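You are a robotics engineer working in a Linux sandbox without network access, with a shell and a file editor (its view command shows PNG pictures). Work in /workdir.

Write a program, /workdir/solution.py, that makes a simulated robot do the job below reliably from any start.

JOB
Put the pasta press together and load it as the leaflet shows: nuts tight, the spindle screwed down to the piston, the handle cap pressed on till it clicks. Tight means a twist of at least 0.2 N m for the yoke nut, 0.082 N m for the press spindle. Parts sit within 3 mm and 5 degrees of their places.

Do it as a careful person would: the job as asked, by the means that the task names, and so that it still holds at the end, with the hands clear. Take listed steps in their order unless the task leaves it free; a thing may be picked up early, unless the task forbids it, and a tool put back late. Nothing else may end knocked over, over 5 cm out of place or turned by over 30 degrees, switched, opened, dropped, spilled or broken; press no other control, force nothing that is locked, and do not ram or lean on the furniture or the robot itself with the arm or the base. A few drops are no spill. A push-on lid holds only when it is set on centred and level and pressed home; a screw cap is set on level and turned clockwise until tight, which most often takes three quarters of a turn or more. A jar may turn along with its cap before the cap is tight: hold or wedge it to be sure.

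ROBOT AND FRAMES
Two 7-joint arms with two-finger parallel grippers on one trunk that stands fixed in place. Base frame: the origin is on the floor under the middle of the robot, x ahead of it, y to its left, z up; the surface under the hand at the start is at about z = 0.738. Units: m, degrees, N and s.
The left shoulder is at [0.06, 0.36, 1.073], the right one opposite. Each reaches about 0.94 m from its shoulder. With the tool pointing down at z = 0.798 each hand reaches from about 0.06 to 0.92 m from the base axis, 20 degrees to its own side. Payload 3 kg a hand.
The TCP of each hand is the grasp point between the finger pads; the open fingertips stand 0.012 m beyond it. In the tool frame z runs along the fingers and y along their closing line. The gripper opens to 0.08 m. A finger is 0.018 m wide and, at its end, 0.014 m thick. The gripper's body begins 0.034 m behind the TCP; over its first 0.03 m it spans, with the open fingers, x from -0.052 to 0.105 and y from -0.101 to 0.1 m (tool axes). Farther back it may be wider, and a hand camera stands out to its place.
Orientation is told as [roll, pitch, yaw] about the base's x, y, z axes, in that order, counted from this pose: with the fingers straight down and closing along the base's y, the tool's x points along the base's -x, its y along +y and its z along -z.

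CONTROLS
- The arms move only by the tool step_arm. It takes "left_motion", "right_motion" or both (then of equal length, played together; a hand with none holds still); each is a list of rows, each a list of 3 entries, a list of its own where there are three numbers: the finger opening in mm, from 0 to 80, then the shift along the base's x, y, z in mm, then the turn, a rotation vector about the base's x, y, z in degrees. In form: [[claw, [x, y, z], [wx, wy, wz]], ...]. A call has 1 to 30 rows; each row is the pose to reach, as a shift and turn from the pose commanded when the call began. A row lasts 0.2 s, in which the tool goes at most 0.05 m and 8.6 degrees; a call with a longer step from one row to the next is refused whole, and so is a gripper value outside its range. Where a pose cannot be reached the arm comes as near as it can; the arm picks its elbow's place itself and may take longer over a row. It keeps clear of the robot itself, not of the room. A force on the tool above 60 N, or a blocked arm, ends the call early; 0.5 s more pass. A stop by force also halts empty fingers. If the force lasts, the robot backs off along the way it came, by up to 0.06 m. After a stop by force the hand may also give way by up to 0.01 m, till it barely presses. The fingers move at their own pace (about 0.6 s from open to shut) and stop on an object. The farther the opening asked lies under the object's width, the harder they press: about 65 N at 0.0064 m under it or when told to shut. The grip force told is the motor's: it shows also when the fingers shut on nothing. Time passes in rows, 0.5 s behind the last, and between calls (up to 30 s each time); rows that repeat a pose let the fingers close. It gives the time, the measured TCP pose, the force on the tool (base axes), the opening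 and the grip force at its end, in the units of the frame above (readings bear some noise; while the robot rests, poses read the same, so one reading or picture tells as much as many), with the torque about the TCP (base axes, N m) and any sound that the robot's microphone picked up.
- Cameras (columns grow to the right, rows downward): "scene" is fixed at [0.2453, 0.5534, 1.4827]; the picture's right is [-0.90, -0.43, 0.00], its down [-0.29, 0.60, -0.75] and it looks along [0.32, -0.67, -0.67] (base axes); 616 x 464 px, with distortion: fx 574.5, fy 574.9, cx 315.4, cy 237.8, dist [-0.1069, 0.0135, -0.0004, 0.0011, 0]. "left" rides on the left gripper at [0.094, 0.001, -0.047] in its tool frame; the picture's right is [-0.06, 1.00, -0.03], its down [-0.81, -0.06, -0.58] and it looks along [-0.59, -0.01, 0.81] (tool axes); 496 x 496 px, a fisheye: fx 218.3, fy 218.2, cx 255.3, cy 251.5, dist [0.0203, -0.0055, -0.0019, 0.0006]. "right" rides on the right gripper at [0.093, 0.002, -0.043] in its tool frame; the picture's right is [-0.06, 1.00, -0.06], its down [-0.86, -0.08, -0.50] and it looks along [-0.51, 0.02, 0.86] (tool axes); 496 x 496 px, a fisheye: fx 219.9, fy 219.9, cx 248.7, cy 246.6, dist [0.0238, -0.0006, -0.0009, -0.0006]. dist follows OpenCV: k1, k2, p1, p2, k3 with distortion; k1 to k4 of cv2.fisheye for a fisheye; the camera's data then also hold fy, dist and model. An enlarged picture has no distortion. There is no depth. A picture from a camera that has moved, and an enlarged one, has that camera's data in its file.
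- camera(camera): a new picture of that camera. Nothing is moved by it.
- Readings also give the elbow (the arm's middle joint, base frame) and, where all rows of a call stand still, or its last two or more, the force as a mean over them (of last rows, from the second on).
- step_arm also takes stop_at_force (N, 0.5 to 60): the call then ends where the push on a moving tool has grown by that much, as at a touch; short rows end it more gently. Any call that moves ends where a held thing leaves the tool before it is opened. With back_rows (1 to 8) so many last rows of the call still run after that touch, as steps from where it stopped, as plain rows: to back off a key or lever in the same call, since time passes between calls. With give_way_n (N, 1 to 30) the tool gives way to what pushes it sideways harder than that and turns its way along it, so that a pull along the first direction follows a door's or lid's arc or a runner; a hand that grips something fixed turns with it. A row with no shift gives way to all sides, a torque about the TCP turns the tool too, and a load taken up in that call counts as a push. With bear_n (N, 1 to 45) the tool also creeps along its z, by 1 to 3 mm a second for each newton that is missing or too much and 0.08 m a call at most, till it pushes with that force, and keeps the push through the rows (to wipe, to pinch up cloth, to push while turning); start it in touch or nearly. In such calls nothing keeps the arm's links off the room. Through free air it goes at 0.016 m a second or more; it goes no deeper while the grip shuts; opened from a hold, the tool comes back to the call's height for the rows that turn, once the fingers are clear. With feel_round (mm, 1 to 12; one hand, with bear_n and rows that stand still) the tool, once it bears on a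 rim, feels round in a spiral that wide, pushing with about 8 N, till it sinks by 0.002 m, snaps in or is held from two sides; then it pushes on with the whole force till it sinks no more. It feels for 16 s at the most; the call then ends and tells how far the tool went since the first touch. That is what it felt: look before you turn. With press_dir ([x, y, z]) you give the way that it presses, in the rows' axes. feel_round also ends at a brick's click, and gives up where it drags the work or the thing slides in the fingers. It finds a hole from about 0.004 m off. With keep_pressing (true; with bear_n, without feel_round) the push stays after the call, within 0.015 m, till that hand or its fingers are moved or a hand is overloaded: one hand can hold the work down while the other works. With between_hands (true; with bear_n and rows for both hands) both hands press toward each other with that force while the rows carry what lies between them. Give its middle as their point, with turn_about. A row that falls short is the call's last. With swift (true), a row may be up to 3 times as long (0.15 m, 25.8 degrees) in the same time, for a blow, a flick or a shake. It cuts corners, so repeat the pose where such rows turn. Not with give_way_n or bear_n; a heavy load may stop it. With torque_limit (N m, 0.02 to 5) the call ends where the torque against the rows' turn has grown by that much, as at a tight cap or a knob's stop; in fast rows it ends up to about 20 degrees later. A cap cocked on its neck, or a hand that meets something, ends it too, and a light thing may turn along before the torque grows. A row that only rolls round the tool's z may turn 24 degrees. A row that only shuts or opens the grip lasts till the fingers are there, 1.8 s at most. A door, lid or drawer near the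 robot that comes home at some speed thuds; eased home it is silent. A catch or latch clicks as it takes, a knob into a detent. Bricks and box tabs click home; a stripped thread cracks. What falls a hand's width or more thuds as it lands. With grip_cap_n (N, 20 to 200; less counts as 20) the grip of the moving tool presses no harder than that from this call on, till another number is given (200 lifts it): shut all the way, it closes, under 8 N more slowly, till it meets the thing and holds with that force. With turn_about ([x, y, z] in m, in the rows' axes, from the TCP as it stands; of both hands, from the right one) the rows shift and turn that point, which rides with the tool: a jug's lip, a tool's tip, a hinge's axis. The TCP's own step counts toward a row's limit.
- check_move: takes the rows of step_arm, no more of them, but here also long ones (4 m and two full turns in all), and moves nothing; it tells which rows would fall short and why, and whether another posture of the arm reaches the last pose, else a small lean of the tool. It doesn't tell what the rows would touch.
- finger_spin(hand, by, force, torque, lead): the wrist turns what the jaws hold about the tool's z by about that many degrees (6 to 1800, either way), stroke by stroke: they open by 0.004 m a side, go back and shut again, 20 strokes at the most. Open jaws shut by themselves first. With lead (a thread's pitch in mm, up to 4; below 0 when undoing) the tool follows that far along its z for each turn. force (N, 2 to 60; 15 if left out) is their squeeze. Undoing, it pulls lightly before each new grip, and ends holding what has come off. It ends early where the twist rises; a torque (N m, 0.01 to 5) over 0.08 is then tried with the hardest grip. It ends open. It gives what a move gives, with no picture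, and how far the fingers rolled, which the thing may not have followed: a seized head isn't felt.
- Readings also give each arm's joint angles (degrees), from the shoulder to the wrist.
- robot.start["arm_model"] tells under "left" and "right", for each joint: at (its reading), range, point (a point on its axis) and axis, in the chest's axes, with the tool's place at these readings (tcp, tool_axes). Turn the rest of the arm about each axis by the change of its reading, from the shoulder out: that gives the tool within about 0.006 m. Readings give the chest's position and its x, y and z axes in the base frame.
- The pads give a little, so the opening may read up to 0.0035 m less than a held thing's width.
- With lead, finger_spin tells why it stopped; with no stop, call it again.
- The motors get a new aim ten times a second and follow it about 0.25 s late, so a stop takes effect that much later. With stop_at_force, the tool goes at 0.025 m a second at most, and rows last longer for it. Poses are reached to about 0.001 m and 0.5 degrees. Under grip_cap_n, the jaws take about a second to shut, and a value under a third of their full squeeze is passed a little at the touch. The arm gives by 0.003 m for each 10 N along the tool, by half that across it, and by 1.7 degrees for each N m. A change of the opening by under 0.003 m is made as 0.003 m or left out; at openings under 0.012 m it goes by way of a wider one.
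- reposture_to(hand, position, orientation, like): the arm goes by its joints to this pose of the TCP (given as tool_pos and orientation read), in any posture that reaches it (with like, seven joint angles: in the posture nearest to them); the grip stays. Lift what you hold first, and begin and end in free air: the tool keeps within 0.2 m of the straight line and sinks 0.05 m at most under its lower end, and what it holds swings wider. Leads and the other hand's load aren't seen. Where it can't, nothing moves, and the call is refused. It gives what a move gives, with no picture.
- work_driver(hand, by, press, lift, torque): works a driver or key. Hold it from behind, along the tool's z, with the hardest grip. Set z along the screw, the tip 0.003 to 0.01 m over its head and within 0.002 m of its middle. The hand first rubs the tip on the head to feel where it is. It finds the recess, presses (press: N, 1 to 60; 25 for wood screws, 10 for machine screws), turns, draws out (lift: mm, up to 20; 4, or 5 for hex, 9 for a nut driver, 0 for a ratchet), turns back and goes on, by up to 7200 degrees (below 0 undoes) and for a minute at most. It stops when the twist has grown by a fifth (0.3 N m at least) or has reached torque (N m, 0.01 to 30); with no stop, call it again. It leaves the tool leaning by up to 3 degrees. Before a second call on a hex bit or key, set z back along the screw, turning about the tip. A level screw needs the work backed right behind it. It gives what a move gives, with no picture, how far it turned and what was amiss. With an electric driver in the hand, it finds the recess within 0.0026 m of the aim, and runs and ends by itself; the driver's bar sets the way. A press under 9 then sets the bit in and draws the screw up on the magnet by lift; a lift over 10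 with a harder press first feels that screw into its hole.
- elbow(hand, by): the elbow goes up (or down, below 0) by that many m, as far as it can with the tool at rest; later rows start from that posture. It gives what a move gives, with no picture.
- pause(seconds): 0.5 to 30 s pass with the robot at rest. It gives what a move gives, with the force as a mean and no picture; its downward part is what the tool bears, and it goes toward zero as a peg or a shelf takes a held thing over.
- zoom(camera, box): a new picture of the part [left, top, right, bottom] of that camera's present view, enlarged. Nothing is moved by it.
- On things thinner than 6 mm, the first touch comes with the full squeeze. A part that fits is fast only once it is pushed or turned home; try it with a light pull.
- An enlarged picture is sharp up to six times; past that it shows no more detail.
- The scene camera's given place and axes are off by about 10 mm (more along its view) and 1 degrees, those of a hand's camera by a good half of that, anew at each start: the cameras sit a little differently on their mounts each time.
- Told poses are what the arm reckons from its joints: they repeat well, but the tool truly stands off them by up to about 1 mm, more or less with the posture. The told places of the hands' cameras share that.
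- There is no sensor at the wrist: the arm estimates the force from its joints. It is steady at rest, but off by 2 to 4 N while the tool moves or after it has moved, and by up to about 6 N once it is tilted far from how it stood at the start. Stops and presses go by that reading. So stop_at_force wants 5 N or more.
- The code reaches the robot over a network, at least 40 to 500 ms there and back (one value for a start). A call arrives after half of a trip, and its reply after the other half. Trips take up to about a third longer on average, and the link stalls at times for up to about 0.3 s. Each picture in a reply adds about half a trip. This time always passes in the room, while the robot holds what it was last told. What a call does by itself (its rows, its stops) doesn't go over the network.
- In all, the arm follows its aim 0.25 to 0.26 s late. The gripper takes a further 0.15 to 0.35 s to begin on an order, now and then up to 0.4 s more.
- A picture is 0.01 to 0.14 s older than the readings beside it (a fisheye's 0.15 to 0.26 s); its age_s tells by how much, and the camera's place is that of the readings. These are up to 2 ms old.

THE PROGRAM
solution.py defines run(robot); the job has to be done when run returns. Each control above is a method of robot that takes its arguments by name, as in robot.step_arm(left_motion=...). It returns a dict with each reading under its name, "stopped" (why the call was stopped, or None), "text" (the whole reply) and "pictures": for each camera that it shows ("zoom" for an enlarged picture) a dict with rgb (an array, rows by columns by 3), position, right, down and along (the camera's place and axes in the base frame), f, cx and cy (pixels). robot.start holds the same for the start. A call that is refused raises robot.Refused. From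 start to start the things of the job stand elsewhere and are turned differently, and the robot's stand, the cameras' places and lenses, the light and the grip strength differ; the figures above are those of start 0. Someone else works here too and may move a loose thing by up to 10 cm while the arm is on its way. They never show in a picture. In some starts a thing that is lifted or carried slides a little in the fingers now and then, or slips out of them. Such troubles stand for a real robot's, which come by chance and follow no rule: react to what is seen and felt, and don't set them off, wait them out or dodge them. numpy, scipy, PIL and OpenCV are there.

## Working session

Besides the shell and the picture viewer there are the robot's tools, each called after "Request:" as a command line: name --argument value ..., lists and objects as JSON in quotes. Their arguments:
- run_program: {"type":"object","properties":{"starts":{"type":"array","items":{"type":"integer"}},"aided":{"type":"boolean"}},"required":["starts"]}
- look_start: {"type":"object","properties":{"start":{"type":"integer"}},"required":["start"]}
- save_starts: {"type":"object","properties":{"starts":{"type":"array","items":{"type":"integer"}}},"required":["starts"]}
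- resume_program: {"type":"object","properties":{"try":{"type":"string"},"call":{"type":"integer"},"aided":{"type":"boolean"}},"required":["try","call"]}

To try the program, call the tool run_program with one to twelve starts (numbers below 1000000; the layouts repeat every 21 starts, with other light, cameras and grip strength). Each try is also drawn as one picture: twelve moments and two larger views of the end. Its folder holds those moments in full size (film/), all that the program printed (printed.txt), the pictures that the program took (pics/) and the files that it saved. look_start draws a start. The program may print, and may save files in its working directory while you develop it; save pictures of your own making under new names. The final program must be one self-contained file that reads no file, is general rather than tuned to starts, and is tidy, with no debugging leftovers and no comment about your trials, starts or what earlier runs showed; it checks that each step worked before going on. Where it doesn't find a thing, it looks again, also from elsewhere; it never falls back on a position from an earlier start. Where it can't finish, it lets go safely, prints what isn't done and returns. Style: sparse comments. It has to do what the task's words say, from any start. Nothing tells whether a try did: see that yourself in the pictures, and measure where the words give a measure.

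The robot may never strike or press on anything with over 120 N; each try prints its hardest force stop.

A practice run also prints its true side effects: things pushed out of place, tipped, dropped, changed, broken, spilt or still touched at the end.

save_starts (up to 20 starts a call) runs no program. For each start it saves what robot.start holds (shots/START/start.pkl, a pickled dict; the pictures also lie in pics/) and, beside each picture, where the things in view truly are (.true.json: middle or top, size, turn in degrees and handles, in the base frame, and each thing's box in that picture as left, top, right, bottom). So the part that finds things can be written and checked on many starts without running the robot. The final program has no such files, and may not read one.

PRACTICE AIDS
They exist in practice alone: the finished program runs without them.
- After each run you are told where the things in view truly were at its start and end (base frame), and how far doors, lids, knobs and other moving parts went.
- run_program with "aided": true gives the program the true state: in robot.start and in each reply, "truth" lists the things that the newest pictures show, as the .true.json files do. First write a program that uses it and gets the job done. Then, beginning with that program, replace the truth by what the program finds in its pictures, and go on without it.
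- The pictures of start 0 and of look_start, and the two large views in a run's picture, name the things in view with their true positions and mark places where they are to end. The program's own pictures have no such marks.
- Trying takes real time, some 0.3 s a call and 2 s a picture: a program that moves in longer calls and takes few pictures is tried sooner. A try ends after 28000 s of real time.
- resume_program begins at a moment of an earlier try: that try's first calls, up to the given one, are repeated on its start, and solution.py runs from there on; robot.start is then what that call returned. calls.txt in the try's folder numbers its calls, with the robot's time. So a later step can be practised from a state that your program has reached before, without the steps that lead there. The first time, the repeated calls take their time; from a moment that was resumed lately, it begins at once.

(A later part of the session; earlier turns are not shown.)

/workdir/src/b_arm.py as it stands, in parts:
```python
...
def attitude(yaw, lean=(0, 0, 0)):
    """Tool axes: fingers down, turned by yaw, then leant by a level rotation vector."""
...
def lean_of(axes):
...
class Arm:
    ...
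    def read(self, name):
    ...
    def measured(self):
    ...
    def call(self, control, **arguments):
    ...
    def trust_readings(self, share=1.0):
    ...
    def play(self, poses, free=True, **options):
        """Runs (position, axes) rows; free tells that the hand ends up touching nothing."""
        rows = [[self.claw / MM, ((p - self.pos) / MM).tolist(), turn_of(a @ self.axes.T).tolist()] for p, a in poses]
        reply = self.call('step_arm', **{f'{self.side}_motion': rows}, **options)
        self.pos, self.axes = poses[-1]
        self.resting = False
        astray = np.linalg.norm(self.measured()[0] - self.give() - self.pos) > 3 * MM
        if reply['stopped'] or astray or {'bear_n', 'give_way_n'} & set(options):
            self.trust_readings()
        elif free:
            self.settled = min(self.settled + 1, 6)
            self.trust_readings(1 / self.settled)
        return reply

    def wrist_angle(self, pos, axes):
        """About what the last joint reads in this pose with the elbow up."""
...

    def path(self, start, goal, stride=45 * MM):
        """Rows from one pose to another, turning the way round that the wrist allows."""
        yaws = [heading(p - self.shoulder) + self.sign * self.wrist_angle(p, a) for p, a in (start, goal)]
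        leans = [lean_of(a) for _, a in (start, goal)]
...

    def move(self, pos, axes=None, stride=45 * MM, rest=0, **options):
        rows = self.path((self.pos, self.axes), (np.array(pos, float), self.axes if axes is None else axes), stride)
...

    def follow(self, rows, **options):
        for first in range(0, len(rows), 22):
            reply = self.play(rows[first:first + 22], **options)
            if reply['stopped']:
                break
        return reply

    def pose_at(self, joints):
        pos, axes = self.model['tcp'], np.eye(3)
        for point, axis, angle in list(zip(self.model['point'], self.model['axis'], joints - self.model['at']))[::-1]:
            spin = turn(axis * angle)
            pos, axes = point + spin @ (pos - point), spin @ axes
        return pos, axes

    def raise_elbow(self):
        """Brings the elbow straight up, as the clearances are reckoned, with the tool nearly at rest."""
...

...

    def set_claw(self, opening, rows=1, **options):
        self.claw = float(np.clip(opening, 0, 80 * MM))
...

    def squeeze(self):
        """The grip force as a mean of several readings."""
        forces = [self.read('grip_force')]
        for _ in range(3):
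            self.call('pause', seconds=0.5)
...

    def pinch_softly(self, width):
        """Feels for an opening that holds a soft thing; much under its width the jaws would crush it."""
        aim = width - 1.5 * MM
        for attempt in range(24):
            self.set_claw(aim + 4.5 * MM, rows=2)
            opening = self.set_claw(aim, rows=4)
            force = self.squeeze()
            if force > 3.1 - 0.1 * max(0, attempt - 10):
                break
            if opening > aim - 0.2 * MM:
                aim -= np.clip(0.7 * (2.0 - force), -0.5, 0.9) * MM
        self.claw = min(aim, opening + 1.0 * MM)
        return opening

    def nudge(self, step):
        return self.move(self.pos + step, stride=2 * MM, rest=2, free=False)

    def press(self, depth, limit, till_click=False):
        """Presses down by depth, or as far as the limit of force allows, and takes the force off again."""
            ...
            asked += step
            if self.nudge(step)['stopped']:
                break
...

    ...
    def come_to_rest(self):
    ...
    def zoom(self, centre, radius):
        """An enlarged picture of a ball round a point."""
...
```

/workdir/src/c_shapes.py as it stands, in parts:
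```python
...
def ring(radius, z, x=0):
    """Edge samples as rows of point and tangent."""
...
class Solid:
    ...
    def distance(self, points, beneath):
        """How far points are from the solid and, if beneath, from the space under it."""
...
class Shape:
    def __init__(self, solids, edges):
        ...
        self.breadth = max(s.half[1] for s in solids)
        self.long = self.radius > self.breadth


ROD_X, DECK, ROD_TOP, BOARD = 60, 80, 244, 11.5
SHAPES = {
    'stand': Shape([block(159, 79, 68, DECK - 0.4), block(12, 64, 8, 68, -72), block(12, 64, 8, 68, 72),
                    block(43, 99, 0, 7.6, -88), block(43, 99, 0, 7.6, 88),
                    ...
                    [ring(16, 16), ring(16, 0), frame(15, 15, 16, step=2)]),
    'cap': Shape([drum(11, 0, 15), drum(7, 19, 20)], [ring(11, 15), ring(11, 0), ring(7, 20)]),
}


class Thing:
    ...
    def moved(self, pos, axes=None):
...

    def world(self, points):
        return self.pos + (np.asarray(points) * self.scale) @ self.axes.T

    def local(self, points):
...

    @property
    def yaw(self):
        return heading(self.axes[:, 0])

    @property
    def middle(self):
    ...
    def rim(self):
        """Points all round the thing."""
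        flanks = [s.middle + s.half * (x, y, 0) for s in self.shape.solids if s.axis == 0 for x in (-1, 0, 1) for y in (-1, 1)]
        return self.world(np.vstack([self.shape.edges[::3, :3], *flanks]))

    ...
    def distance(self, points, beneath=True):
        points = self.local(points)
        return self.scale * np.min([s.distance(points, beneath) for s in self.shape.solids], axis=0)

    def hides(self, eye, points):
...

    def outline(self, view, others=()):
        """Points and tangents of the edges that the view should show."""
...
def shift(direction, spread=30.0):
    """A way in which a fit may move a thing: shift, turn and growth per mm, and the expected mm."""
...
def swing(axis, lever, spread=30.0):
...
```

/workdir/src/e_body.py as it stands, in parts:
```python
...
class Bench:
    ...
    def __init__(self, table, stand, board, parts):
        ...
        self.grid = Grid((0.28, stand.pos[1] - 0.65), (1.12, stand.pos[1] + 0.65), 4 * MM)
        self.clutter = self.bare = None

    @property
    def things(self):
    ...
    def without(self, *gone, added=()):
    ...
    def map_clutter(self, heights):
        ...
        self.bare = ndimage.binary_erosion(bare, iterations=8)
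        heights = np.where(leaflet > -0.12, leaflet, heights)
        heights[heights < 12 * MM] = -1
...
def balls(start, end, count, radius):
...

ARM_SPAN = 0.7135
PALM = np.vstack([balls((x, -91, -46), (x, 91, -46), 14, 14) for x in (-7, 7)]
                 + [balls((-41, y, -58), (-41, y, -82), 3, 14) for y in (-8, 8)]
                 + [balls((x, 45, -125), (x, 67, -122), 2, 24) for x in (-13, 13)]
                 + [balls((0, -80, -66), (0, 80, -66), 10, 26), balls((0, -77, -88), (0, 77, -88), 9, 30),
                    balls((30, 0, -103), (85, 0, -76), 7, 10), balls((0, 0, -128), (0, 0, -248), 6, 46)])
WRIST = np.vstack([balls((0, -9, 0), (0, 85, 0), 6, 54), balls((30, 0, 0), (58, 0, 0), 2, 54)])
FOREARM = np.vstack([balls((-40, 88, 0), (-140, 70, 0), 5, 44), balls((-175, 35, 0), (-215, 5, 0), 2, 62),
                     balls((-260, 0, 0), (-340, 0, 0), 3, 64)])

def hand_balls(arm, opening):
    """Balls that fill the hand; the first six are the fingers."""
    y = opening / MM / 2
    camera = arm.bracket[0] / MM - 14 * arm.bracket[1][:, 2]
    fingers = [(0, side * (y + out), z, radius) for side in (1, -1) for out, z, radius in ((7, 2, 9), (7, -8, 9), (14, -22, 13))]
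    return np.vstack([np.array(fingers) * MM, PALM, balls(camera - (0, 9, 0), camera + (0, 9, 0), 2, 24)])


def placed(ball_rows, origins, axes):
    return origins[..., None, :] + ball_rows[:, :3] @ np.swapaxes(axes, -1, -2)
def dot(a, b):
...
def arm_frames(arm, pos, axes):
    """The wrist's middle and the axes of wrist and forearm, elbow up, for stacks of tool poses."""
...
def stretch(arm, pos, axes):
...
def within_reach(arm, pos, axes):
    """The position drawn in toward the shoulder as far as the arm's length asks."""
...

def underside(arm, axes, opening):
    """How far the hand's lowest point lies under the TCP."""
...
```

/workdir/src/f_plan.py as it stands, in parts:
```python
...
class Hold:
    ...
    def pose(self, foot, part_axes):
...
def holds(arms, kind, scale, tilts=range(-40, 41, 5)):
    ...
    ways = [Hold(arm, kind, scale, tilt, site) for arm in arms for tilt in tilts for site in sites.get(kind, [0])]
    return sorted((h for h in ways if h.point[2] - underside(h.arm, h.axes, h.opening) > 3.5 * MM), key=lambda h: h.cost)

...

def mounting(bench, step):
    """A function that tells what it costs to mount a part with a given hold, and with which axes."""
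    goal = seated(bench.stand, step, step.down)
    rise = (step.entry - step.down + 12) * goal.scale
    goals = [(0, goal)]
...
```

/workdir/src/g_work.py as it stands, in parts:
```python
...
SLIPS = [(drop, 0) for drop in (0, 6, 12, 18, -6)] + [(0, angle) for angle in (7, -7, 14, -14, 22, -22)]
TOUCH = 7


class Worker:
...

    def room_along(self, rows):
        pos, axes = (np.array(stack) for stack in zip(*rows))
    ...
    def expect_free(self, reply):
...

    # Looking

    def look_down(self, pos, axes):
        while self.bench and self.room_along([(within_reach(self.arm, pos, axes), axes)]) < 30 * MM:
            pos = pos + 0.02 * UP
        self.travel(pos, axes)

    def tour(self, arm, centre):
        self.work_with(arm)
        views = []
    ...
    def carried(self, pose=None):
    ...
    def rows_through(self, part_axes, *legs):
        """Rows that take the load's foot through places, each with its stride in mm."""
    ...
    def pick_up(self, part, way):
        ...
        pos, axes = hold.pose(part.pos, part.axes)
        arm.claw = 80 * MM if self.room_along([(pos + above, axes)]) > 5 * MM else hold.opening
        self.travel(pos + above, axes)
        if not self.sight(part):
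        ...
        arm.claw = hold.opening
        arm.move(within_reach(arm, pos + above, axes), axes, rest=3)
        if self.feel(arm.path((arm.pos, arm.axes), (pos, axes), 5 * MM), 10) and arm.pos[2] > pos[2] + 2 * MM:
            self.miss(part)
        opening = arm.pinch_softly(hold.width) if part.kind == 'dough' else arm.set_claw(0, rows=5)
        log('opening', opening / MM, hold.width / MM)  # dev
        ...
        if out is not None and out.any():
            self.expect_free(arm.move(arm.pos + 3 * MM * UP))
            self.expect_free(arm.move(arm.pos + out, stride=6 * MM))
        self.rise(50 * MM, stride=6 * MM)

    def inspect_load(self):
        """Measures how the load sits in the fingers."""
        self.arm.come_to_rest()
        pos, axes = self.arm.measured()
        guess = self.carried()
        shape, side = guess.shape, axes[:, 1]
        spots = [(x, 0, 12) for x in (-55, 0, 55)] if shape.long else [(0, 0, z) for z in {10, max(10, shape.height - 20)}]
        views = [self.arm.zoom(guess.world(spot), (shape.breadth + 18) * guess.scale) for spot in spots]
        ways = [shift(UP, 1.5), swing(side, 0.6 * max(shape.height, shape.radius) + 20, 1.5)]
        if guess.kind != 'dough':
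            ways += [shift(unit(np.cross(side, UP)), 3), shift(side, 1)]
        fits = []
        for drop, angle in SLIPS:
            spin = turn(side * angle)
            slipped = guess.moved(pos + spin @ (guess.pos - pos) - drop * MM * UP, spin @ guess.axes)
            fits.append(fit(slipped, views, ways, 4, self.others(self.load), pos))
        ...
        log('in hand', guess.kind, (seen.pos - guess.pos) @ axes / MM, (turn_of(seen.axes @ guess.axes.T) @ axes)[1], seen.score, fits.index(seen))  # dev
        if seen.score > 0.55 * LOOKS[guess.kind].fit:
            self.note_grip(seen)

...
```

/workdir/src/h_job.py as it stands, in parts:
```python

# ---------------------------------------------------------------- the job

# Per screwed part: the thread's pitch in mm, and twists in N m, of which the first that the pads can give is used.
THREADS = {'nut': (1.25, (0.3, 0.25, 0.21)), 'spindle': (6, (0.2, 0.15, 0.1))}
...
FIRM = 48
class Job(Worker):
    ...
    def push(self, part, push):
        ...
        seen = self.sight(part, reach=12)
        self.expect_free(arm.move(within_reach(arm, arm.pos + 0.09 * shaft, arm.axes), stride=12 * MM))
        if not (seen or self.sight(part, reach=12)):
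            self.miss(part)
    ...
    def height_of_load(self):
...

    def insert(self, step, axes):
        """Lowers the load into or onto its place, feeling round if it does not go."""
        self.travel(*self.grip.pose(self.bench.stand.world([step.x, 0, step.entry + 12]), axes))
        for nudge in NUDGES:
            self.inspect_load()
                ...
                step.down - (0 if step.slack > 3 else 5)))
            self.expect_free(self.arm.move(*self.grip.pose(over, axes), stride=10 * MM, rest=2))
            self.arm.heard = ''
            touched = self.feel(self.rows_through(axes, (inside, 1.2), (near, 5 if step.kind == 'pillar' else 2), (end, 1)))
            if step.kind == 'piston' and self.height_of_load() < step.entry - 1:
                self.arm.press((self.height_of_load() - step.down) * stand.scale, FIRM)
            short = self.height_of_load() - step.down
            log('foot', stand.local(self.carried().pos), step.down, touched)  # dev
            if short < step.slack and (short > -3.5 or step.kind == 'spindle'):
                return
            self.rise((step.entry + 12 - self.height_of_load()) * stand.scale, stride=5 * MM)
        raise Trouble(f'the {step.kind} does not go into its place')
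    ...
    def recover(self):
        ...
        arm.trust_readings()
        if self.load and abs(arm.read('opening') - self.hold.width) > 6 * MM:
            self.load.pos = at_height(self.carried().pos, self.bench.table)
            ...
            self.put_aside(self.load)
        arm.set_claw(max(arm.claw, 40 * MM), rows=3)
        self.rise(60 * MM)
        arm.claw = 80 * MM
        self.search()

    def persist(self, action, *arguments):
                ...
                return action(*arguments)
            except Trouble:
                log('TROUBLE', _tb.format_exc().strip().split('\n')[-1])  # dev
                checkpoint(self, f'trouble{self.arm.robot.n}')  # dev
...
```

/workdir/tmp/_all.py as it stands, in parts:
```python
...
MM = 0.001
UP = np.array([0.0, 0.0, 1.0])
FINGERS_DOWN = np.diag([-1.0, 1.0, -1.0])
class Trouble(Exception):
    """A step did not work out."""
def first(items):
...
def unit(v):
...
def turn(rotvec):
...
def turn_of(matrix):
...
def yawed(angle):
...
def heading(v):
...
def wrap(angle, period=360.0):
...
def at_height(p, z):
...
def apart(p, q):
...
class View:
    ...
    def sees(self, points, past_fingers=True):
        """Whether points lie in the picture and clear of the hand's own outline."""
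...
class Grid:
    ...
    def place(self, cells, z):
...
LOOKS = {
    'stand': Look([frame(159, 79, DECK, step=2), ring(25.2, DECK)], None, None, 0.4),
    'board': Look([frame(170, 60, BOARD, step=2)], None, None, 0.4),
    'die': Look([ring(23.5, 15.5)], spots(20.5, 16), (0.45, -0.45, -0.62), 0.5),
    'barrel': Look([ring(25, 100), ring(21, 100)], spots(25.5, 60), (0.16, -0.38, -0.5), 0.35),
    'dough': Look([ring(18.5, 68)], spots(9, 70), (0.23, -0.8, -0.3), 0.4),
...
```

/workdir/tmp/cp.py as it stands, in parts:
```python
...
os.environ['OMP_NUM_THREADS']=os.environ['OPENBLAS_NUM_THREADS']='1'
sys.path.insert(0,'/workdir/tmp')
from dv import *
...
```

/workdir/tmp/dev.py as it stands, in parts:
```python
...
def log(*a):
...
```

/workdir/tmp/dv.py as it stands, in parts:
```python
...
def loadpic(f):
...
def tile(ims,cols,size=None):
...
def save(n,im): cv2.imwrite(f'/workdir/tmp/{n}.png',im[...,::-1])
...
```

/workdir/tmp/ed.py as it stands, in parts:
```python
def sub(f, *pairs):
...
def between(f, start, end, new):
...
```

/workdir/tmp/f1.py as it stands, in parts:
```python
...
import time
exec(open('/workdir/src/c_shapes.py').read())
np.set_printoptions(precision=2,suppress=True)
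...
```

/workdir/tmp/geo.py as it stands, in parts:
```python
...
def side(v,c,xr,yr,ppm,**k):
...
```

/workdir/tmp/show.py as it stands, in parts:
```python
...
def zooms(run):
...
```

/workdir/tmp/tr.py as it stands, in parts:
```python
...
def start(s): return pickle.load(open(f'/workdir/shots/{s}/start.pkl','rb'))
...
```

```bash
cd /workdir && tmp/sm 028 420; tail -12 runs/028_start13/log.txt | cut -c1-170
```

```text
1: 
3: !#277 dough missed | slid(dough#418 13,10,14d s0.27) | !#418 dough has turned in fingers | slid(dough#424 -2,6,1d s0.26) | !#510 dough missed | !#582 dough missed | slid(dough#716 0,5,0d s0.25)
5: slid(nut#161 -2,-0,-6d s0.51) | SLIP(yoke#381 r11 z796.3) | !#381 left arm was stopped on its way | found(yoke 22,-4) | SLIP(cap#653 r21 z1089.6) | thud#653 | !#653 right arm was stopped on its way | thud#654 | !#772 cap lost | !#886 cap lost | !#1003 cap lost | !#1122 cap lost | !#1241 cap lost
6: !#140 cap missed | STOP(cap#143) | !#143 left arm was stopped on its way | STOP(cap#145) | !#145 left arm was stopped on its way | STOP(cap#147) | !#147 left arm was stopped on its way | !#286 dough missed | !#383 dough missed | !#443 dough missed | !#504 dough missed | found(dough 6,2) | !#612 dough missed | !#759 dough missed
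7: !#239 die missed | !#270 die missed | !#444 dough missed | !#546 dough missed | !#698 dough missed | !#805 dough lost | !#920 dough lost | !#1031 dough lost
10: SLIP(pillar#87 r10 z920.8) | !#87 right arm was stopped on its way | found(pillar 0,-1) | SLIP(pillar#300 r15 z1013.7) | thud#300 | !#300 right arm was stopped on its way | found(nut 12,4) | !#414 pillar lost | !#527 pillar lost | !#640 pillar lost | found(yoke 1,-6) | found(yoke -0,6) | !#754 pillar lost
11: yokex3 | nutx3 | SLIP(handle#603 r10 z1065.7) | thud#603 | !#603 left arm was stopped on its way
12: slid(dough#132 -14,-2,-14d s0.28) | !#133 dough could not be set down | !#144 dough missed | found(dough 1,15) | SLIP(barrel#226 r9 z860.9) | !#226 left arm was stopped on its way | !#317 dough missed
13: SLIP(pillar#138 r13 z1015.3) | thud#138 | !#138 right arm was stopped on its way | found(pillar 16,-13)
15: SLIP(die#159 r18 z1031.5) | thud#159 | !#159 left arm was stopped on its way | found(die -20,-26) | slid(dough#338 -23,-4,-22d s0.16) | SLIP(piston#356 r10 z824.1) | !#356 left arm was stopped on its way | SLIP(piston#386 r7 z995.3) | thud#386 | !#386 left arm was stopped on its way | found(piston -40,2) | !#440 piston missed | !#551 piston lost | !#667 piston lost | !#783 piston lost
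17: !#367 nut missed | found(nut -60,33)
18: pillarx6 | yokex8
  #272 zoom
sight die [-0.01  0.55] 0.0 0.67 1.26
  #273 t496 l 4r c61 [-0.   0.9 -0.2]  -> [684.1 240.  796.8] F [ 0.1  3.3 -1.1] Mz -0.11 o 60.7 g 0.1 sw 95/-107/-125 
  #274 t498 l 8r c61 [ -0.   -0.1 -28.4] {'stop_at_force': 10} -> [684.  239.8 768.6] F [ 1.5  1.8 -1.4] Mz -0.19 o 60.7 g 0.0 sw 118/-107/-131 
  #275 t500 l 5r c0 [0. 0. 0.]  -> [684.1 239.9 768.6] F [ 2.1  1.8 -1.4] Mz -0.18 o 43.7 g 57.4 sw 118/-107/-131 
opening 43.7 45.16
  #276 t503 l 11r c0 [ 0.  0. 50.]  -> [684.2 239.4 818.5] F [ 0.   0.6 -4.3] Mz -0.03 o 43.7 g 57.9 sw 80/-108/-121 
  #277 t506 l 17r c0 [ 61.2 -55.  199.3]  -> [ 681.6  238.5 1006.7] F [-0.5  3.  -2.5] Mz -0.03 o 43.7 g 57.5 sw 72/-164/-57 
  #278 t506 l reposture_to {'position': [0.6816, 0.2385, 1.0067], 'orientation': [-0.6000000000000135, 40.400000000000006, 134.99999999999997], 'like': [-15.2797502065030
     TEXT []
SET DOWN die [500.   411.68 747.16]
  #281 t510 l 22r c0 [-114.1  111.2    0. ]  -> [ 678.5  239.6 1005.7] F [ 1.5  2.5 -2.2] Mz -0.16 o 43.7 g 57.0 sw 70/-163/-55 
```

```bash
cd /workdir && cp -r src /tmp/src_before_ctxN && cat > tmp/e1.py <<'E'
import sys; sys.path.insert(0,'/workdir/tmp')
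from ed import *
between('b_arm.py','    def path(self','    def move(self','''    def path(self, start, goal, stride=45 * MM, upright=False):
        """Rows between poses, turning the way round that the wrist allows; upright turns the lean along."""
        yaws = [heading(p - self.shoulder) + self.sign * self.wrist_angle(p, a) for p, a in (start, goal)]
        leans = [yawed(-yaw * upright) @ lean_of(a) for yaw, (_, a) in zip(yaws, (start, goal))]
        angle = np.hypot(yaws[1] - yaws[0], 1.3 * np.linalg.norm(leans[1] - leans[0]))
        count = max(1, int(np.ceil(max(np.linalg.norm(goal[0] - start[0]) / stride, angle / 7.5))))
        pace = np.r_[0.3, 0.7, np.ones(count - 2), 0.7, 0.3] if count > 1 and stride > 5 * MM else np.ones(count)
        rows = []
        for share in np.cumsum(pace) / count:
            pos, yaw, lean = (a + (b - a) * share for a, b in ((start[0], goal[0]), yaws, leans))
            rows.append((pos, attitude(yaw, yawed(yaw * upright) @ lean)))
        return rows

''')
between('b_arm.py','    def follow(self','    def pose_at','''    def follow(self, rows, **options):
        """Runs any number of rows, and tells why they were stopped, if they were."""
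        while rows:
            batch, rows = rows[:22], rows[22:]
            stopped = self.play(self.path((self.pos, self.axes), batch[0])[:-1] + batch, **options)
            pos, axes = batch[-1]
            if stopped or np.linalg.norm(pos - self.pos) > 30 * MM or np.linalg.norm(turn_of(axes @ self.axes.T)) > 12:
                return stopped or 'the arm fell short'
        return None

''')
sub('b_arm.py',"""            self.trust_readings(1 / self.settled)
        return reply
""","""            self.trust_readings(1 / self.settled)
        return reply['stopped']
""","if self.nudge(step)['stopped']:","if self.nudge(step):")
between('b_arm.py','    def raise_elbow','    def set_claw','''    def reposture(self, pos, axes, joints):
        orientation = Rotation.from_matrix(axes @ FINGERS_DOWN).as_euler('xyz', degrees=True)
        with contextlib.suppress(self.robot.Refused):
            self.call('reposture_to', hand=self.side, position=pos.tolist(), orientation=orientation.tolist(),
                      like=joints.tolist())
            self.pos, self.axes, self.settled, self.resting = pos, axes, 3, False

    def raise_elbow(self):
        """Brings the elbow straight up, as the clearances are reckoned, with the tool nearly at rest."""
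        def misfit(joints, swivel):
            pos, axes = self.pose_at(joints)
            return np.r_[(pos - here[0]) / MM, 5 * turn_of(axes @ here[1].T), joints[2] - swivel]

        joints = self.read('joint angles')
        here = self.pose_at(joints)
        for swivel in np.linspace(joints[2], 0, int((abs(joints[2]) + 45) / 25))[1:]:
            joints = least_squares(misfit, joints, args=(swivel,)).x
            self.reposture(self.pos, self.axes, joints)

    def untwist(self):
        """Takes a forearm that has rolled over back to its plain posture."""
        joints = self.read('joint angles')
        if abs(joints[4]) > 120:
            self.reposture(at_height(self.pos, max(self.pos[2], self.shoulder[2])), attitude(heading(self.pos - self.shoulder)),
                           np.r_[joints[:2], 0, joints[3], 0, 75, 0])

''')
between('b_arm.py','    def pinch_softly','    def nudge','''    def pinch_softly(self, width):
        """Feels for an opening that just holds a soft thing; a long closing stroke would crush it."""
        wide = self.claw
        for attempt in range(8):
            ready = width + (0.2 - 0.3 * min(attempt, 5)) * MM
            self.set_claw(wide)
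            opening = self.set_claw(min(self.set_claw(ready, rows=2), ready) - 2 * MM)
            if self.squeeze() > 1.3 - 0.06 * attempt:
                break
        self.claw = min(self.claw, opening + MM)
        return opening

''')
sub('b_arm.py',"""        forces = [self.read('grip_force')]
        for _ in range(3):""","""        forces = []
        for _ in range(3):""")

sub('c_shapes.py',"""        return heading(self.axes[:, 0])
""","""        return wrap(heading(self.axes[:, 1]) - 90)

    @property
    def lying(self):
        return self.axes[2, 2] < 0.6
""",
"""    def world(self, points):""",'''    def tipped(self, spot, yaw, angle=None):
        """The thing resting on a spot, tipped by an angle or else on its side."""
        angle = SLANTS.get(self.kind, 90) if angle is None else angle
        axes = yawed(yaw) @ turn([0, angle, 0])
        foot = at_height(-axes[:, 2] * self.shape.height / 2, -axes[2, 0] * self.shape.solids[0].half[0])
        return self.moved(spot + foot * self.scale, axes)

    def world(self, points):''',
"""        return self.world(np.vstack([self.shape.edges[::3, :3], *flanks]))""",
"""        belts = [ring(s.half[0], s.middle[2] + z * s.half[2], s.middle[0])[::4, :3]
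                 for s in self.shape.solids if s.axis == 2 and s.half[2] > 30 for z in (-0.5, 0, 0.5)]
        return self.world(np.vstack([self.shape.edges[::3, :3], *flanks, *belts]))""",
"[s.distance(points, beneath) for s in self.shape.solids]","[s.distance(points, beneath and not self.lying) for s in self.shape.solids]",
"""ring(11, 0), ring(7, 20)]),
}
""","""ring(11, 0), ring(7, 20)]),
}
SLANTS = {'spindle': 84.5, 'barrel': 92.7}
""")
between('c_shapes.py','    def outline(self','\n\n# ------','''    def edges_from(self, eye):
        """Points and tangents of the edges that face an eye."""
        edges = np.vstack([self.shape.edges] + [f for s in self.shape.solids for f in s.flanks(self.local(eye))])
        edges = edges[~self.hides(eye, self.world(edges[:, :3]))]
        return self.world(edges[:, :3]), edges[:, 3:] @ self.axes.T

    def outline(self, view, others=()):
        points, tangents = self.edges_from(view.pos)
        shown = view.sees(points, past_fingers=False)
        for thing in others:
            shown &= ~thing.hides(view.pos, points)
        return points[shown], tangents[shown]
''')
# rim as a property of the shape
s=open('/workdir/src/c_shapes.py').read()
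i=s.index('        """Points all round the thing."""\n'); j=s.index('\n    @property\n    def reach')
s=s[:i]+'        """Points all round the thing."""\n        return self.world(self.shape.rim)\n'+s[j:]
s=s.replace("""        self.long = self.radius > self.breadth
""","""        self.long = self.radius > self.breadth
        flanks = [s.middle + s.half * (x, y, 0) for s in solids if s.axis == 0 for x in (-1, 0, 1) for y in (-1, 1)]
        belts = [ring(s.half[0], s.middle[2] + z * s.half[2], s.middle[0])[::4, :3]
                 for s in solids if s.axis == 2 and s.half[2] > 30 for z in (-0.5, 0, 0.5)]
        self.rim = np.vstack([self.edges[::3, :3], *flanks, *belts])
""")
open('/workdir/src/c_shapes.py','w').write(s)

sub('e_body.py',"        self.clutter = self.bare = None\n","        self.clutter = self.bare = None\n        self.snags = []\n",
"heights = np.where(leaflet > -0.12, leaflet, heights)","heights = np.where(leaflet > -0.12, leaflet + 6 * MM, heights)",
"ARM_SPAN = 0.7135\n","""ARM_SPAN = 0.7135
FINGER = np.array([(x, y, 8.5, 4.5) for x in (-5.5, 5.5) for y in (3.5, 10.5)]
                  + [(0, 7, 2, 9), (0, 7, -8, 9), (0, 14, -22, 13)]) * MM
""")
between('e_body.py','def hand_balls','def placed','''def hand_balls(arm, opening):
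    """Balls that fill the hand, those of the fingers first."""
    finger = FINGER + (0, opening / 2, 0, 0)
    camera = arm.bracket[0] / MM - 14 * arm.bracket[1][:, 2]
    return np.vstack([finger, finger * (1, -1, 1, 1), PALM, balls(camera - (0, 9, 0), camera + (0, 9, 0), 2, 24)])


''')
between('e_body.py','def underside',None,'''def twist(arm, pos, axes):
    """About how far the forearm rolls for a sideways lean; near 90 degrees it may roll over."""
    wrist, _, forearm_axes = arm_frames(arm, pos, axes)
    normal = unit(np.cross(UP, wrist - arm.shoulder))
    aside, under = (dot(axes[..., 2], way)[..., 0] for way in (normal, np.cross(normal, forearm_axes[..., 0])))
    return np.degrees(np.arctan2(np.maximum(np.abs(aside) - 0.1, 0), np.maximum(under, 0) + 0.01))


def underside(arm, axes):
    """How far the hand's lowest point, but for the fingers, lies under the TCP."""
    hand = hand_balls(arm, 0)[2 * len(FINGER):]
    return (hand[:, 3] - axes[..., 2, :] @ hand[:, :3].T).max(axis=-1)


def body_room(bench, arm, pos, axes, opening, sway=0.0):
    """The room of each ball of hand, wrist and swaying forearm, for stacks of tool poses."""
    wrist, wrist_axes, forearm_axes = arm_frames(arm, pos, axes)
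    bodies = ((hand_balls(arm, opening), pos, axes), (WRIST, wrist, wrist_axes), (FOREARM + (0, 0, 0, sway), wrist, forearm_axes))
    return bench.room(np.concatenate([placed(*body) for body in bodies], axis=1),
                      np.concatenate([body[0][:, 3] for body in bodies]))


def pose_costs(bench, arm, pos, axes, opening, rise):
    """How awkward each pose is, with the way up from it; infinite where it cannot be used."""
    wrist, wrist_axes, forearm_axes = arm_frames(arm, pos, axes)
    span = np.maximum(np.linalg.norm(wrist - arm.shoulder, axis=1), stretch(arm, pos + rise * UP, axes))
    back = np.einsum('ni,nij->nj', -axes[:, :, 0], wrist_axes)
    roll = np.abs(wrap(45 - np.degrees(np.arctan2(back[:, 1], back[:, 0]))))
    flex, twisted = dot(wrist_axes[:, :, 0], forearm_axes[:, :, 0])[:, 0], twist(arm, pos, axes)
    costs = (50 * np.maximum(span - 0.67, 0) + np.maximum(roll - 110, 0) / 12 + roll / 300
             + 8 * np.maximum(0.3 - flex, 0) + np.maximum(twisted - 35, 0) / 10)
    for spot, closing in bench.snags:
        costs += 8 * (np.linalg.norm(pos - spot, axis=1) < 15 * MM) * (axes[:, :, 1] @ closing) ** 8
    usable = ((span < ARM_SPAN) & (np.linalg.norm((wrist - arm.shoulder)[:, :2], axis=1) > 0.24) & (roll < 142) & (flex > -0.3)
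              & (twisted < 78) & (np.minimum(pos[:, 2] - underside(arm, axes), wrist[:, 2] - 0.13) > bench.table + 3.5 * MM))
    costs[~usable] = np.inf
    if usable.any():
        room = body_room(bench, arm, pos[usable], axes[usable], opening) / MM
        fingers, rest = (part.min(axis=1) for part in np.hsplit(room, [2 * len(FINGER)]))
        costs[usable] += np.where((fingers > 1) & (rest > 4), 12 / np.maximum(fingers + 2, 1) + 80 / np.maximum(rest, 1), np.inf)
    return costs
''')
sub('f_plan.py',"underside(h.arm, h.axes, h.opening)","underside(h.arm, h.axes)",
"rise = (step.entry - step.down + 12) * goal.scale","rise = (hover(step) - step.down) * goal.scale",
"def mounting(bench","""def hover(step):
    \"\"\"The height from which the camera sees past the held part to what it goes on to.\"\"\"
    return step.entry + (30 if step.kind == 'yoke' else 12)


def mounting(bench""")

between('g_work.py','    def room_along','    # Looking','''    def room_along(self, rows, sway=0.0):
        pos, axes = map(np.array, zip(*rows))
        bench = self.bench.without(self.load)
        room = body_room(bench, self.arm, pos, axes, max(self.arm.claw, self.arm.read('opening')), sway).min()
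        if self.load:
            room = min(room, bench.room(np.array([self.carried(row).rim for row in rows])).min())
        return room

    def hanging(self, axes):
        """How far hand and load reach under the TCP."""
        load = -self.carried((np.zeros(3), axes)).rim[:, 2].min() if self.load else 0
        return max(underside(self.arm, axes), 12 * MM, load)

    def way_to(self, pos, axes, start=None):
        """Rows within the arm's reach, at a pace that suits the load and keeping it upright where the wrist can."""
        arm = self.arm
        stride = (45 if not self.load else 15 if self.load.kind == 'dough' else 35) * MM
        for upright in (bool(self.load), False):
            rows = arm.path((arm.pos if start is None else start, arm.axes), (pos, axes), stride, upright)
            rows = [(within_reach(arm, p, a), a) for p, a in rows]
            if not upright or twist(arm, *map(np.array, zip(*rows))).max() < 70:
                return rows

    def cross(self, pos, axes):
        """Goes up, and across to over a pose at a height where nothing is in the way."""
        arm = self.arm
        height = max(arm.pos[2], pos[2])
        if self.bench:
            floor = self.bench.table + max(self.hanging(a) for _, a in self.way_to(pos, axes))
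            height = max(height, floor + (0.02 if apart(arm.pos, pos) < 0.07 else 0.06 if self.load else 0.15))
        sway = min(40, np.linalg.norm(turn_of(axes @ arm.axes.T))) * MM
        while True:
            across = self.way_to(at_height(pos, height), axes, at_height(arm.pos, height))
            if not self.bench or height > floor + 0.38 or self.room_along(across, sway) > 22 * MM:
                break
            height += 0.02
        self.glide(self.way_to(at_height(arm.pos, height), arm.axes))
        self.glide(across + across[-1:])
        if self.bench:
            arm.raise_elbow()

    def travel(self, pos, axes):
        self.cross(pos, axes)
        self.glide(self.way_to(pos, axes))

    def glide(self, rows):
        """Follows rows that should touch nothing, warily where the room is tight."""
        wary = {'stop_at_force': SNAG} if self.bench and self.room_along(rows) < 9 * MM else {}
        if self.arm.follow(rows, **wary):
            raise Trouble(f'the {self.arm.side} arm was stopped on its way')

    def feel(self, rows, force=TOUCH):
        """Follows rows until a touch, and tells whether there was one."""
        stopped = self.arm.follow(rows + rows[-1:] * 2, stop_at_force=force, free=False)
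        if 'left the tool' in str(stopped):
            raise Trouble('a part slipped out of the fingers')
        return bool(stopped)

    def rise(self, height):
        """Goes straight up, stepping aside from whatever catches."""
        arm, top = self.arm, self.arm.pos[2] + height
        for _ in range(6):
            goal = within_reach(arm, at_height(arm.pos, top), arm.axes)
            if not self.feel(arm.path((arm.pos, arm.axes), (goal, arm.axes), 5 * MM), SNAG):
                return
            force = arm.read('contact_force')
            aside = np.hypot(*force[:2]) < 5 and not self.load
            arm.nudge(0.2 * MM * force + aside * 5 * MM * unit(at_height(arm.pos - self.bench.stand.pos, 0)))
        raise Trouble(f'the {arm.side} hand is caught')

''')
sub('g_work.py',"TOUCH = 7\n","TOUCH, SNAG = 7, 18\n",
"""        arm.claw = 80 * MM if self.room_along([(pos + above, axes)]) > 5 * MM else hold.opening
""","""        arm.claw = 80 * MM if body_room(self.bench, arm, (pos + above)[None], axes[None], 80 * MM).min() > 9 * MM else hold.opening
""",
"""        arm.move(within_reach(arm, pos + above, axes), axes, rest=3)
        if self.feel(arm.path((arm.pos, arm.axes), (pos, axes), 5 * MM), 10) and arm.pos[2] > pos[2] + 2 * MM:
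""","""        arm.move(within_reach(arm, pos + above, axes), axes, rest=3)
        if self.feel(arm.path((arm.pos, arm.axes), (pos, axes), 5 * MM), 10) and arm.pos[2] > pos[2] + 2 * MM:
            self.bench.snags.append((pos, axes[:, 1]))
""",
"""            self.expect_free(arm.move(arm.pos + 3 * MM * UP))
            self.expect_free(arm.move(arm.pos + out, stride=6 * MM))
        self.rise(50 * MM, stride=6 * MM)
""","""            self.rise(3 * MM)
            self.glide(arm.path((arm.pos, arm.axes), (arm.pos + out, arm.axes), 5 * MM))
        self.rise(50 * MM)
        if part.kind == 'dough':
            self.inspect_load()

    def holding(self):
        arm = self.arm
        return abs(arm.read('opening') - self.hold.width) < 6 * MM and (arm.read('grip_force') > 1 or arm.squeeze() > 0.45)
""",
"""        self.arm.come_to_rest()
        pos, axes = self.arm.measured()
        guess = self.carried()
""","""        self.arm.come_to_rest()
        if not self.holding():
            raise Trouble('a part slipped out of the fingers')
        pos, axes = self.arm.measured()
        guess = self.carried()
""",
"""        views = [self.arm.zoom(guess.world(spot), (shape.breadth + 18) * guess.scale) for spot in spots]
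        ways = [shift(UP, 1.5), swing(side, 0.6 * max(shape.height, shape.radius) + 20, 1.5)]
        if guess.kind != 'dough':
            ways += [shift(unit(np.cross(side, UP)), 3), shift(side, 1)]
""","""        ways = [shift(UP, 1.5), swing(side, 0.6 * max(shape.height, shape.radius) + 20, 1.5)]
        if guess.kind == 'dough':
            views, enough = [self.arm.zoom(guess.middle, guess.reach + 10 * MM)], 0.85
        else:
            views, enough = [self.arm.zoom(guess.world(spot), (shape.breadth + 18) * guess.scale) for spot in spots], 0.55
            ways += [shift(unit(np.cross(side, UP)), 3), shift(side, 1)]
""",
"""        if seen.score > 0.55 * LOOKS[guess.kind].fit:
            self.note_grip""","""        if seen.score > enough * LOOKS[guess.kind].fit:
            self.note_grip""")
sub('h_job.py',"""        self.expect_free(arm.move(within_reach(arm, arm.pos + 0.09 * shaft, arm.axes), stride=12 * MM))
""","""        self.glide(self.way_to(arm.pos + 0.09 * shaft, arm.axes))
""",
"""    def insert(self, step, axes):
        \"\"\"Lowers the load into or onto its place, feeling round if it does not go.\"\"\"
        self.travel(*self.grip.pose(self.bench.stand.world([step.x, 0, step.entry + 12]), axes))
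""","""    def bring_over(self, step, axes):
        \"\"\"Carries the load low as far as the stand, and then up over its place.\"\"\"
        arm, stand = self.arm, self.bench.stand
        pos, axes = self.grip.pose(stand.world([step.x, 0, hover(step)]), axes)
        beside = at_height(stand.pos, arm.pos[2]) + 0.2 * unit(at_height(arm.pos - stand.pos, 0))
        if apart(arm.pos, stand.pos) > 0.19:
            self.cross(beside, yawed(heading(beside - arm.shoulder) - heading(pos - arm.shoulder)) @ axes)
        self.travel(pos, axes)

    def insert(self, step, axes):
        \"\"\"Lowers the load into or onto its place, feeling round if it does not go.\"\"\"
        self.bring_over(step, axes)
""",
"""            self.expect_free(self.arm.move(*self.grip.pose(over, axes), stride=10 * MM, rest=2))
""","""            rows = self.rows_through(axes, (over, 5))
            self.glide(rows + rows[-1:] * 2)
""",
"""            if step.kind == 'piston' and self.height_of_load() < step.entry - 1:
                self.arm.press((self.height_of_load() - step.down) * stand.scale, FIRM)
""","""            short = self.height_of_load() - step.down
            if step.kind != 'dough' and step.down + short < step.entry - 1.2 and (short > step.slack or step.kind == 'piston'):
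                self.arm.press(short * stand.scale, FIRM if step.kind == 'piston' else SNAG)
""",
"self.rise((step.entry + 12 - self.height_of_load()) * stand.scale, stride=5 * MM)","self.rise((hover(step) - self.height_of_load()) * stand.scale)",
"""        if self.load and abs(arm.read('opening') - self.hold.width) > 6 * MM:""","""        arm.untwist()
        if self.load and not self.holding():""",
"""        arm.set_claw(max(arm.claw, 40 * MM), rows=3)
        self.rise(60 * MM)
        arm.claw = 80 * MM
""","""        self.rise(60 * MM)
""",
"            except Trouble:\n                log","            except (Trouble, self.arm.robot.Refused):\n                log")
sub('g_work.py',"""            pos = pos + 0.02 * UP
        self.travel(pos, axes)
""","""            pos = pos + 0.02 * UP
        self.travel(pos, axes)
        if not self.load and self.arm.claw < 80 * MM:
            self.arm.set_claw(80 * MM)
""")
E
python tmp/e1.py && tmp/build && grep -n "expect_free" src/*; cd tmp && export OMP_NUM_THREADS=1 OPENBLAS_NUM_THREADS=1 && timeout 560 python t9.py
```

```text
0 pillar:3r~c8~c11~c8~c9>T | die:30l35 (12s)
1 | die:32l35 barrel:38l-40 (6s)
2 dough:12l>T pillar:11l-18~y4>T spindle:12r>T | die:49r20>T die:29r35 yoke:37l30 FAIL the handle cannot be gripped where it is (153s)
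3 pillar:6r>T pillar:9l-18~d11~d7>T pillar:2r~h6>T | die:36r35 dough:32l-30>T nut:27r15>T handle:29l-15@-68>T (36s)
4 | die:31l40 nut:19r-10>T handle:16l@-45>T (7s)
5 pillar:18r>T spindle:8r>T pillar:12l-18~n7>T nut:30r30>T | die:37r35 yoke:31l25@45>T nut:16r5>T (29s)
6 pillar:3l~c9~c11>T cap:35l25>T | die:29l40 nut:33l25>T (13s)
7 pillar:19r>T pillar:18r>T pillar:2r~h12~h7~h7~h10~h14~h20>T | die:41r35 yoke:18r@-45>T nut:22l-20>T handle:30l25@-45>T (71s)
8 | die:32l35 yoke:29l-20 FAIL the handle cannot be gripped where it is (83s)
9 | die:54l>T die:31r40 dough:28r-20 handle:22l@68>T (10s)
10 pillar:2r~n11>T dough:12l>T yoke:17l>T pillar:9r-18~h9~h8~h7>T | die:33l35 nut:23l-20>T handle:31l25@45>T (30s)
11 pillar:4l~d6~d6~d6~d6>T | die:44l5>T die:31l35 nut:25r-25>T (14s)
12 dough:13l>T cap:29r30>T | die:30r40 pillar:24l-30 pillar:27l30 spindle:19r-25>T (9s)
13 piston:20l>T pillar:8r>T pillar:2l~n8~n8~n8~n7>T | die:45l40 dough:25l-20 nut:21r-15>T spindle:9r>T (26s)
14 pillar:2r~n27~n7~n5~n4~n6>T | die:38r>T die:32r40 (17s)
15 pillar:11l-18~c4>T pillar:9l-18~n7~n7>T | die:33r35 nut:28r35>T nut:31r20>T spindle:8r>T cap:24l30 (16s)
16 pillar:3r~n7~n5>T | die:30l40 nut:17l-15>T nut:29r20>T (9s)
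17 | die:33r35 barrel:42r40 nut:18r-10>T (6s)
18 handle:17l>T pillar:14r-10>T pillar:9l-18~d14~d14~d23~d10>T | die:28r40 pillar:23l-20 spindle:17r-15>T (42s)
19 pillar:3r~n7~n6~n5>T nut:24r-15>T | die:33l35 (14s)
20 pillar:3r~d9>T dough:30l-35>T pillar:9l-18~h7~h7>T | die:37l35 barrel:31r-5 handle:31r-20@-45>T (53s)
```

```bash
cd /workdir && cat tmp/dv.py | head -40; cat > tmp/v1.py <<'E'
from cp import *
import re
ims=[]
for run in ('028_start1','028_start11','028_start17','028_start18'):
    n=0; z=zooms(run)
    for l in open(f'/workdir/runs/{run}/log.txt'):
        m=re.match(r'  #(\d+)',l); n=int(m[1]) if m else n
        if l.startswith(('gauge barrel','gauge dough')): ims.append(cv2.resize(loadpic(z[n])['rgb'],(250,250)))
save('a',tile(ims,4))
E
python tmp/v1.py
```

```text
import json,glob,cv2,numpy as np
def loadpic(f):
    d=json.load(open(f[:-4]+'.json')); d['rgb']=cv2.imread(f)[...,::-1].copy(); return d
def tile(ims,cols,size=None):
    if size: ims=[cv2.resize(i,(size,size),interpolation=cv2.INTER_AREA) for i in ims]
    H=max(i.shape[0] for i in ims); W=max(i.shape[1] for i in ims)
    ims=[np.pad(i,((0,H-i.shape[0]),(0,W-i.shape[1]),(0,0))) for i in ims]
    while len(ims)%cols: ims.append(ims[0]*0)
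    return np.vstack([np.hstack(ims[k:k+cols]) for k in range(0,len(ims),cols)])
def save(n,im): cv2.imwrite(f'/workdir/tmp/{n}.png',im[...,::-1])
def mkview(cls,d):
    v=cls.__new__(cls); v.__dict__.update(d); return v
def draw(view,things,others=(),gain=1.3):
    im=np.clip(view.rgb*gain,0,255).astype(np.uint8).copy()
    for t in things:
        for u,v in view.project(t.outline(view,[o for o in others if o is not t])[0]):
            cv2.circle(im,(int(u*16),int(v*16)),16,(0,255,255),-1,cv2.LINE_AA,4)
    return im
```

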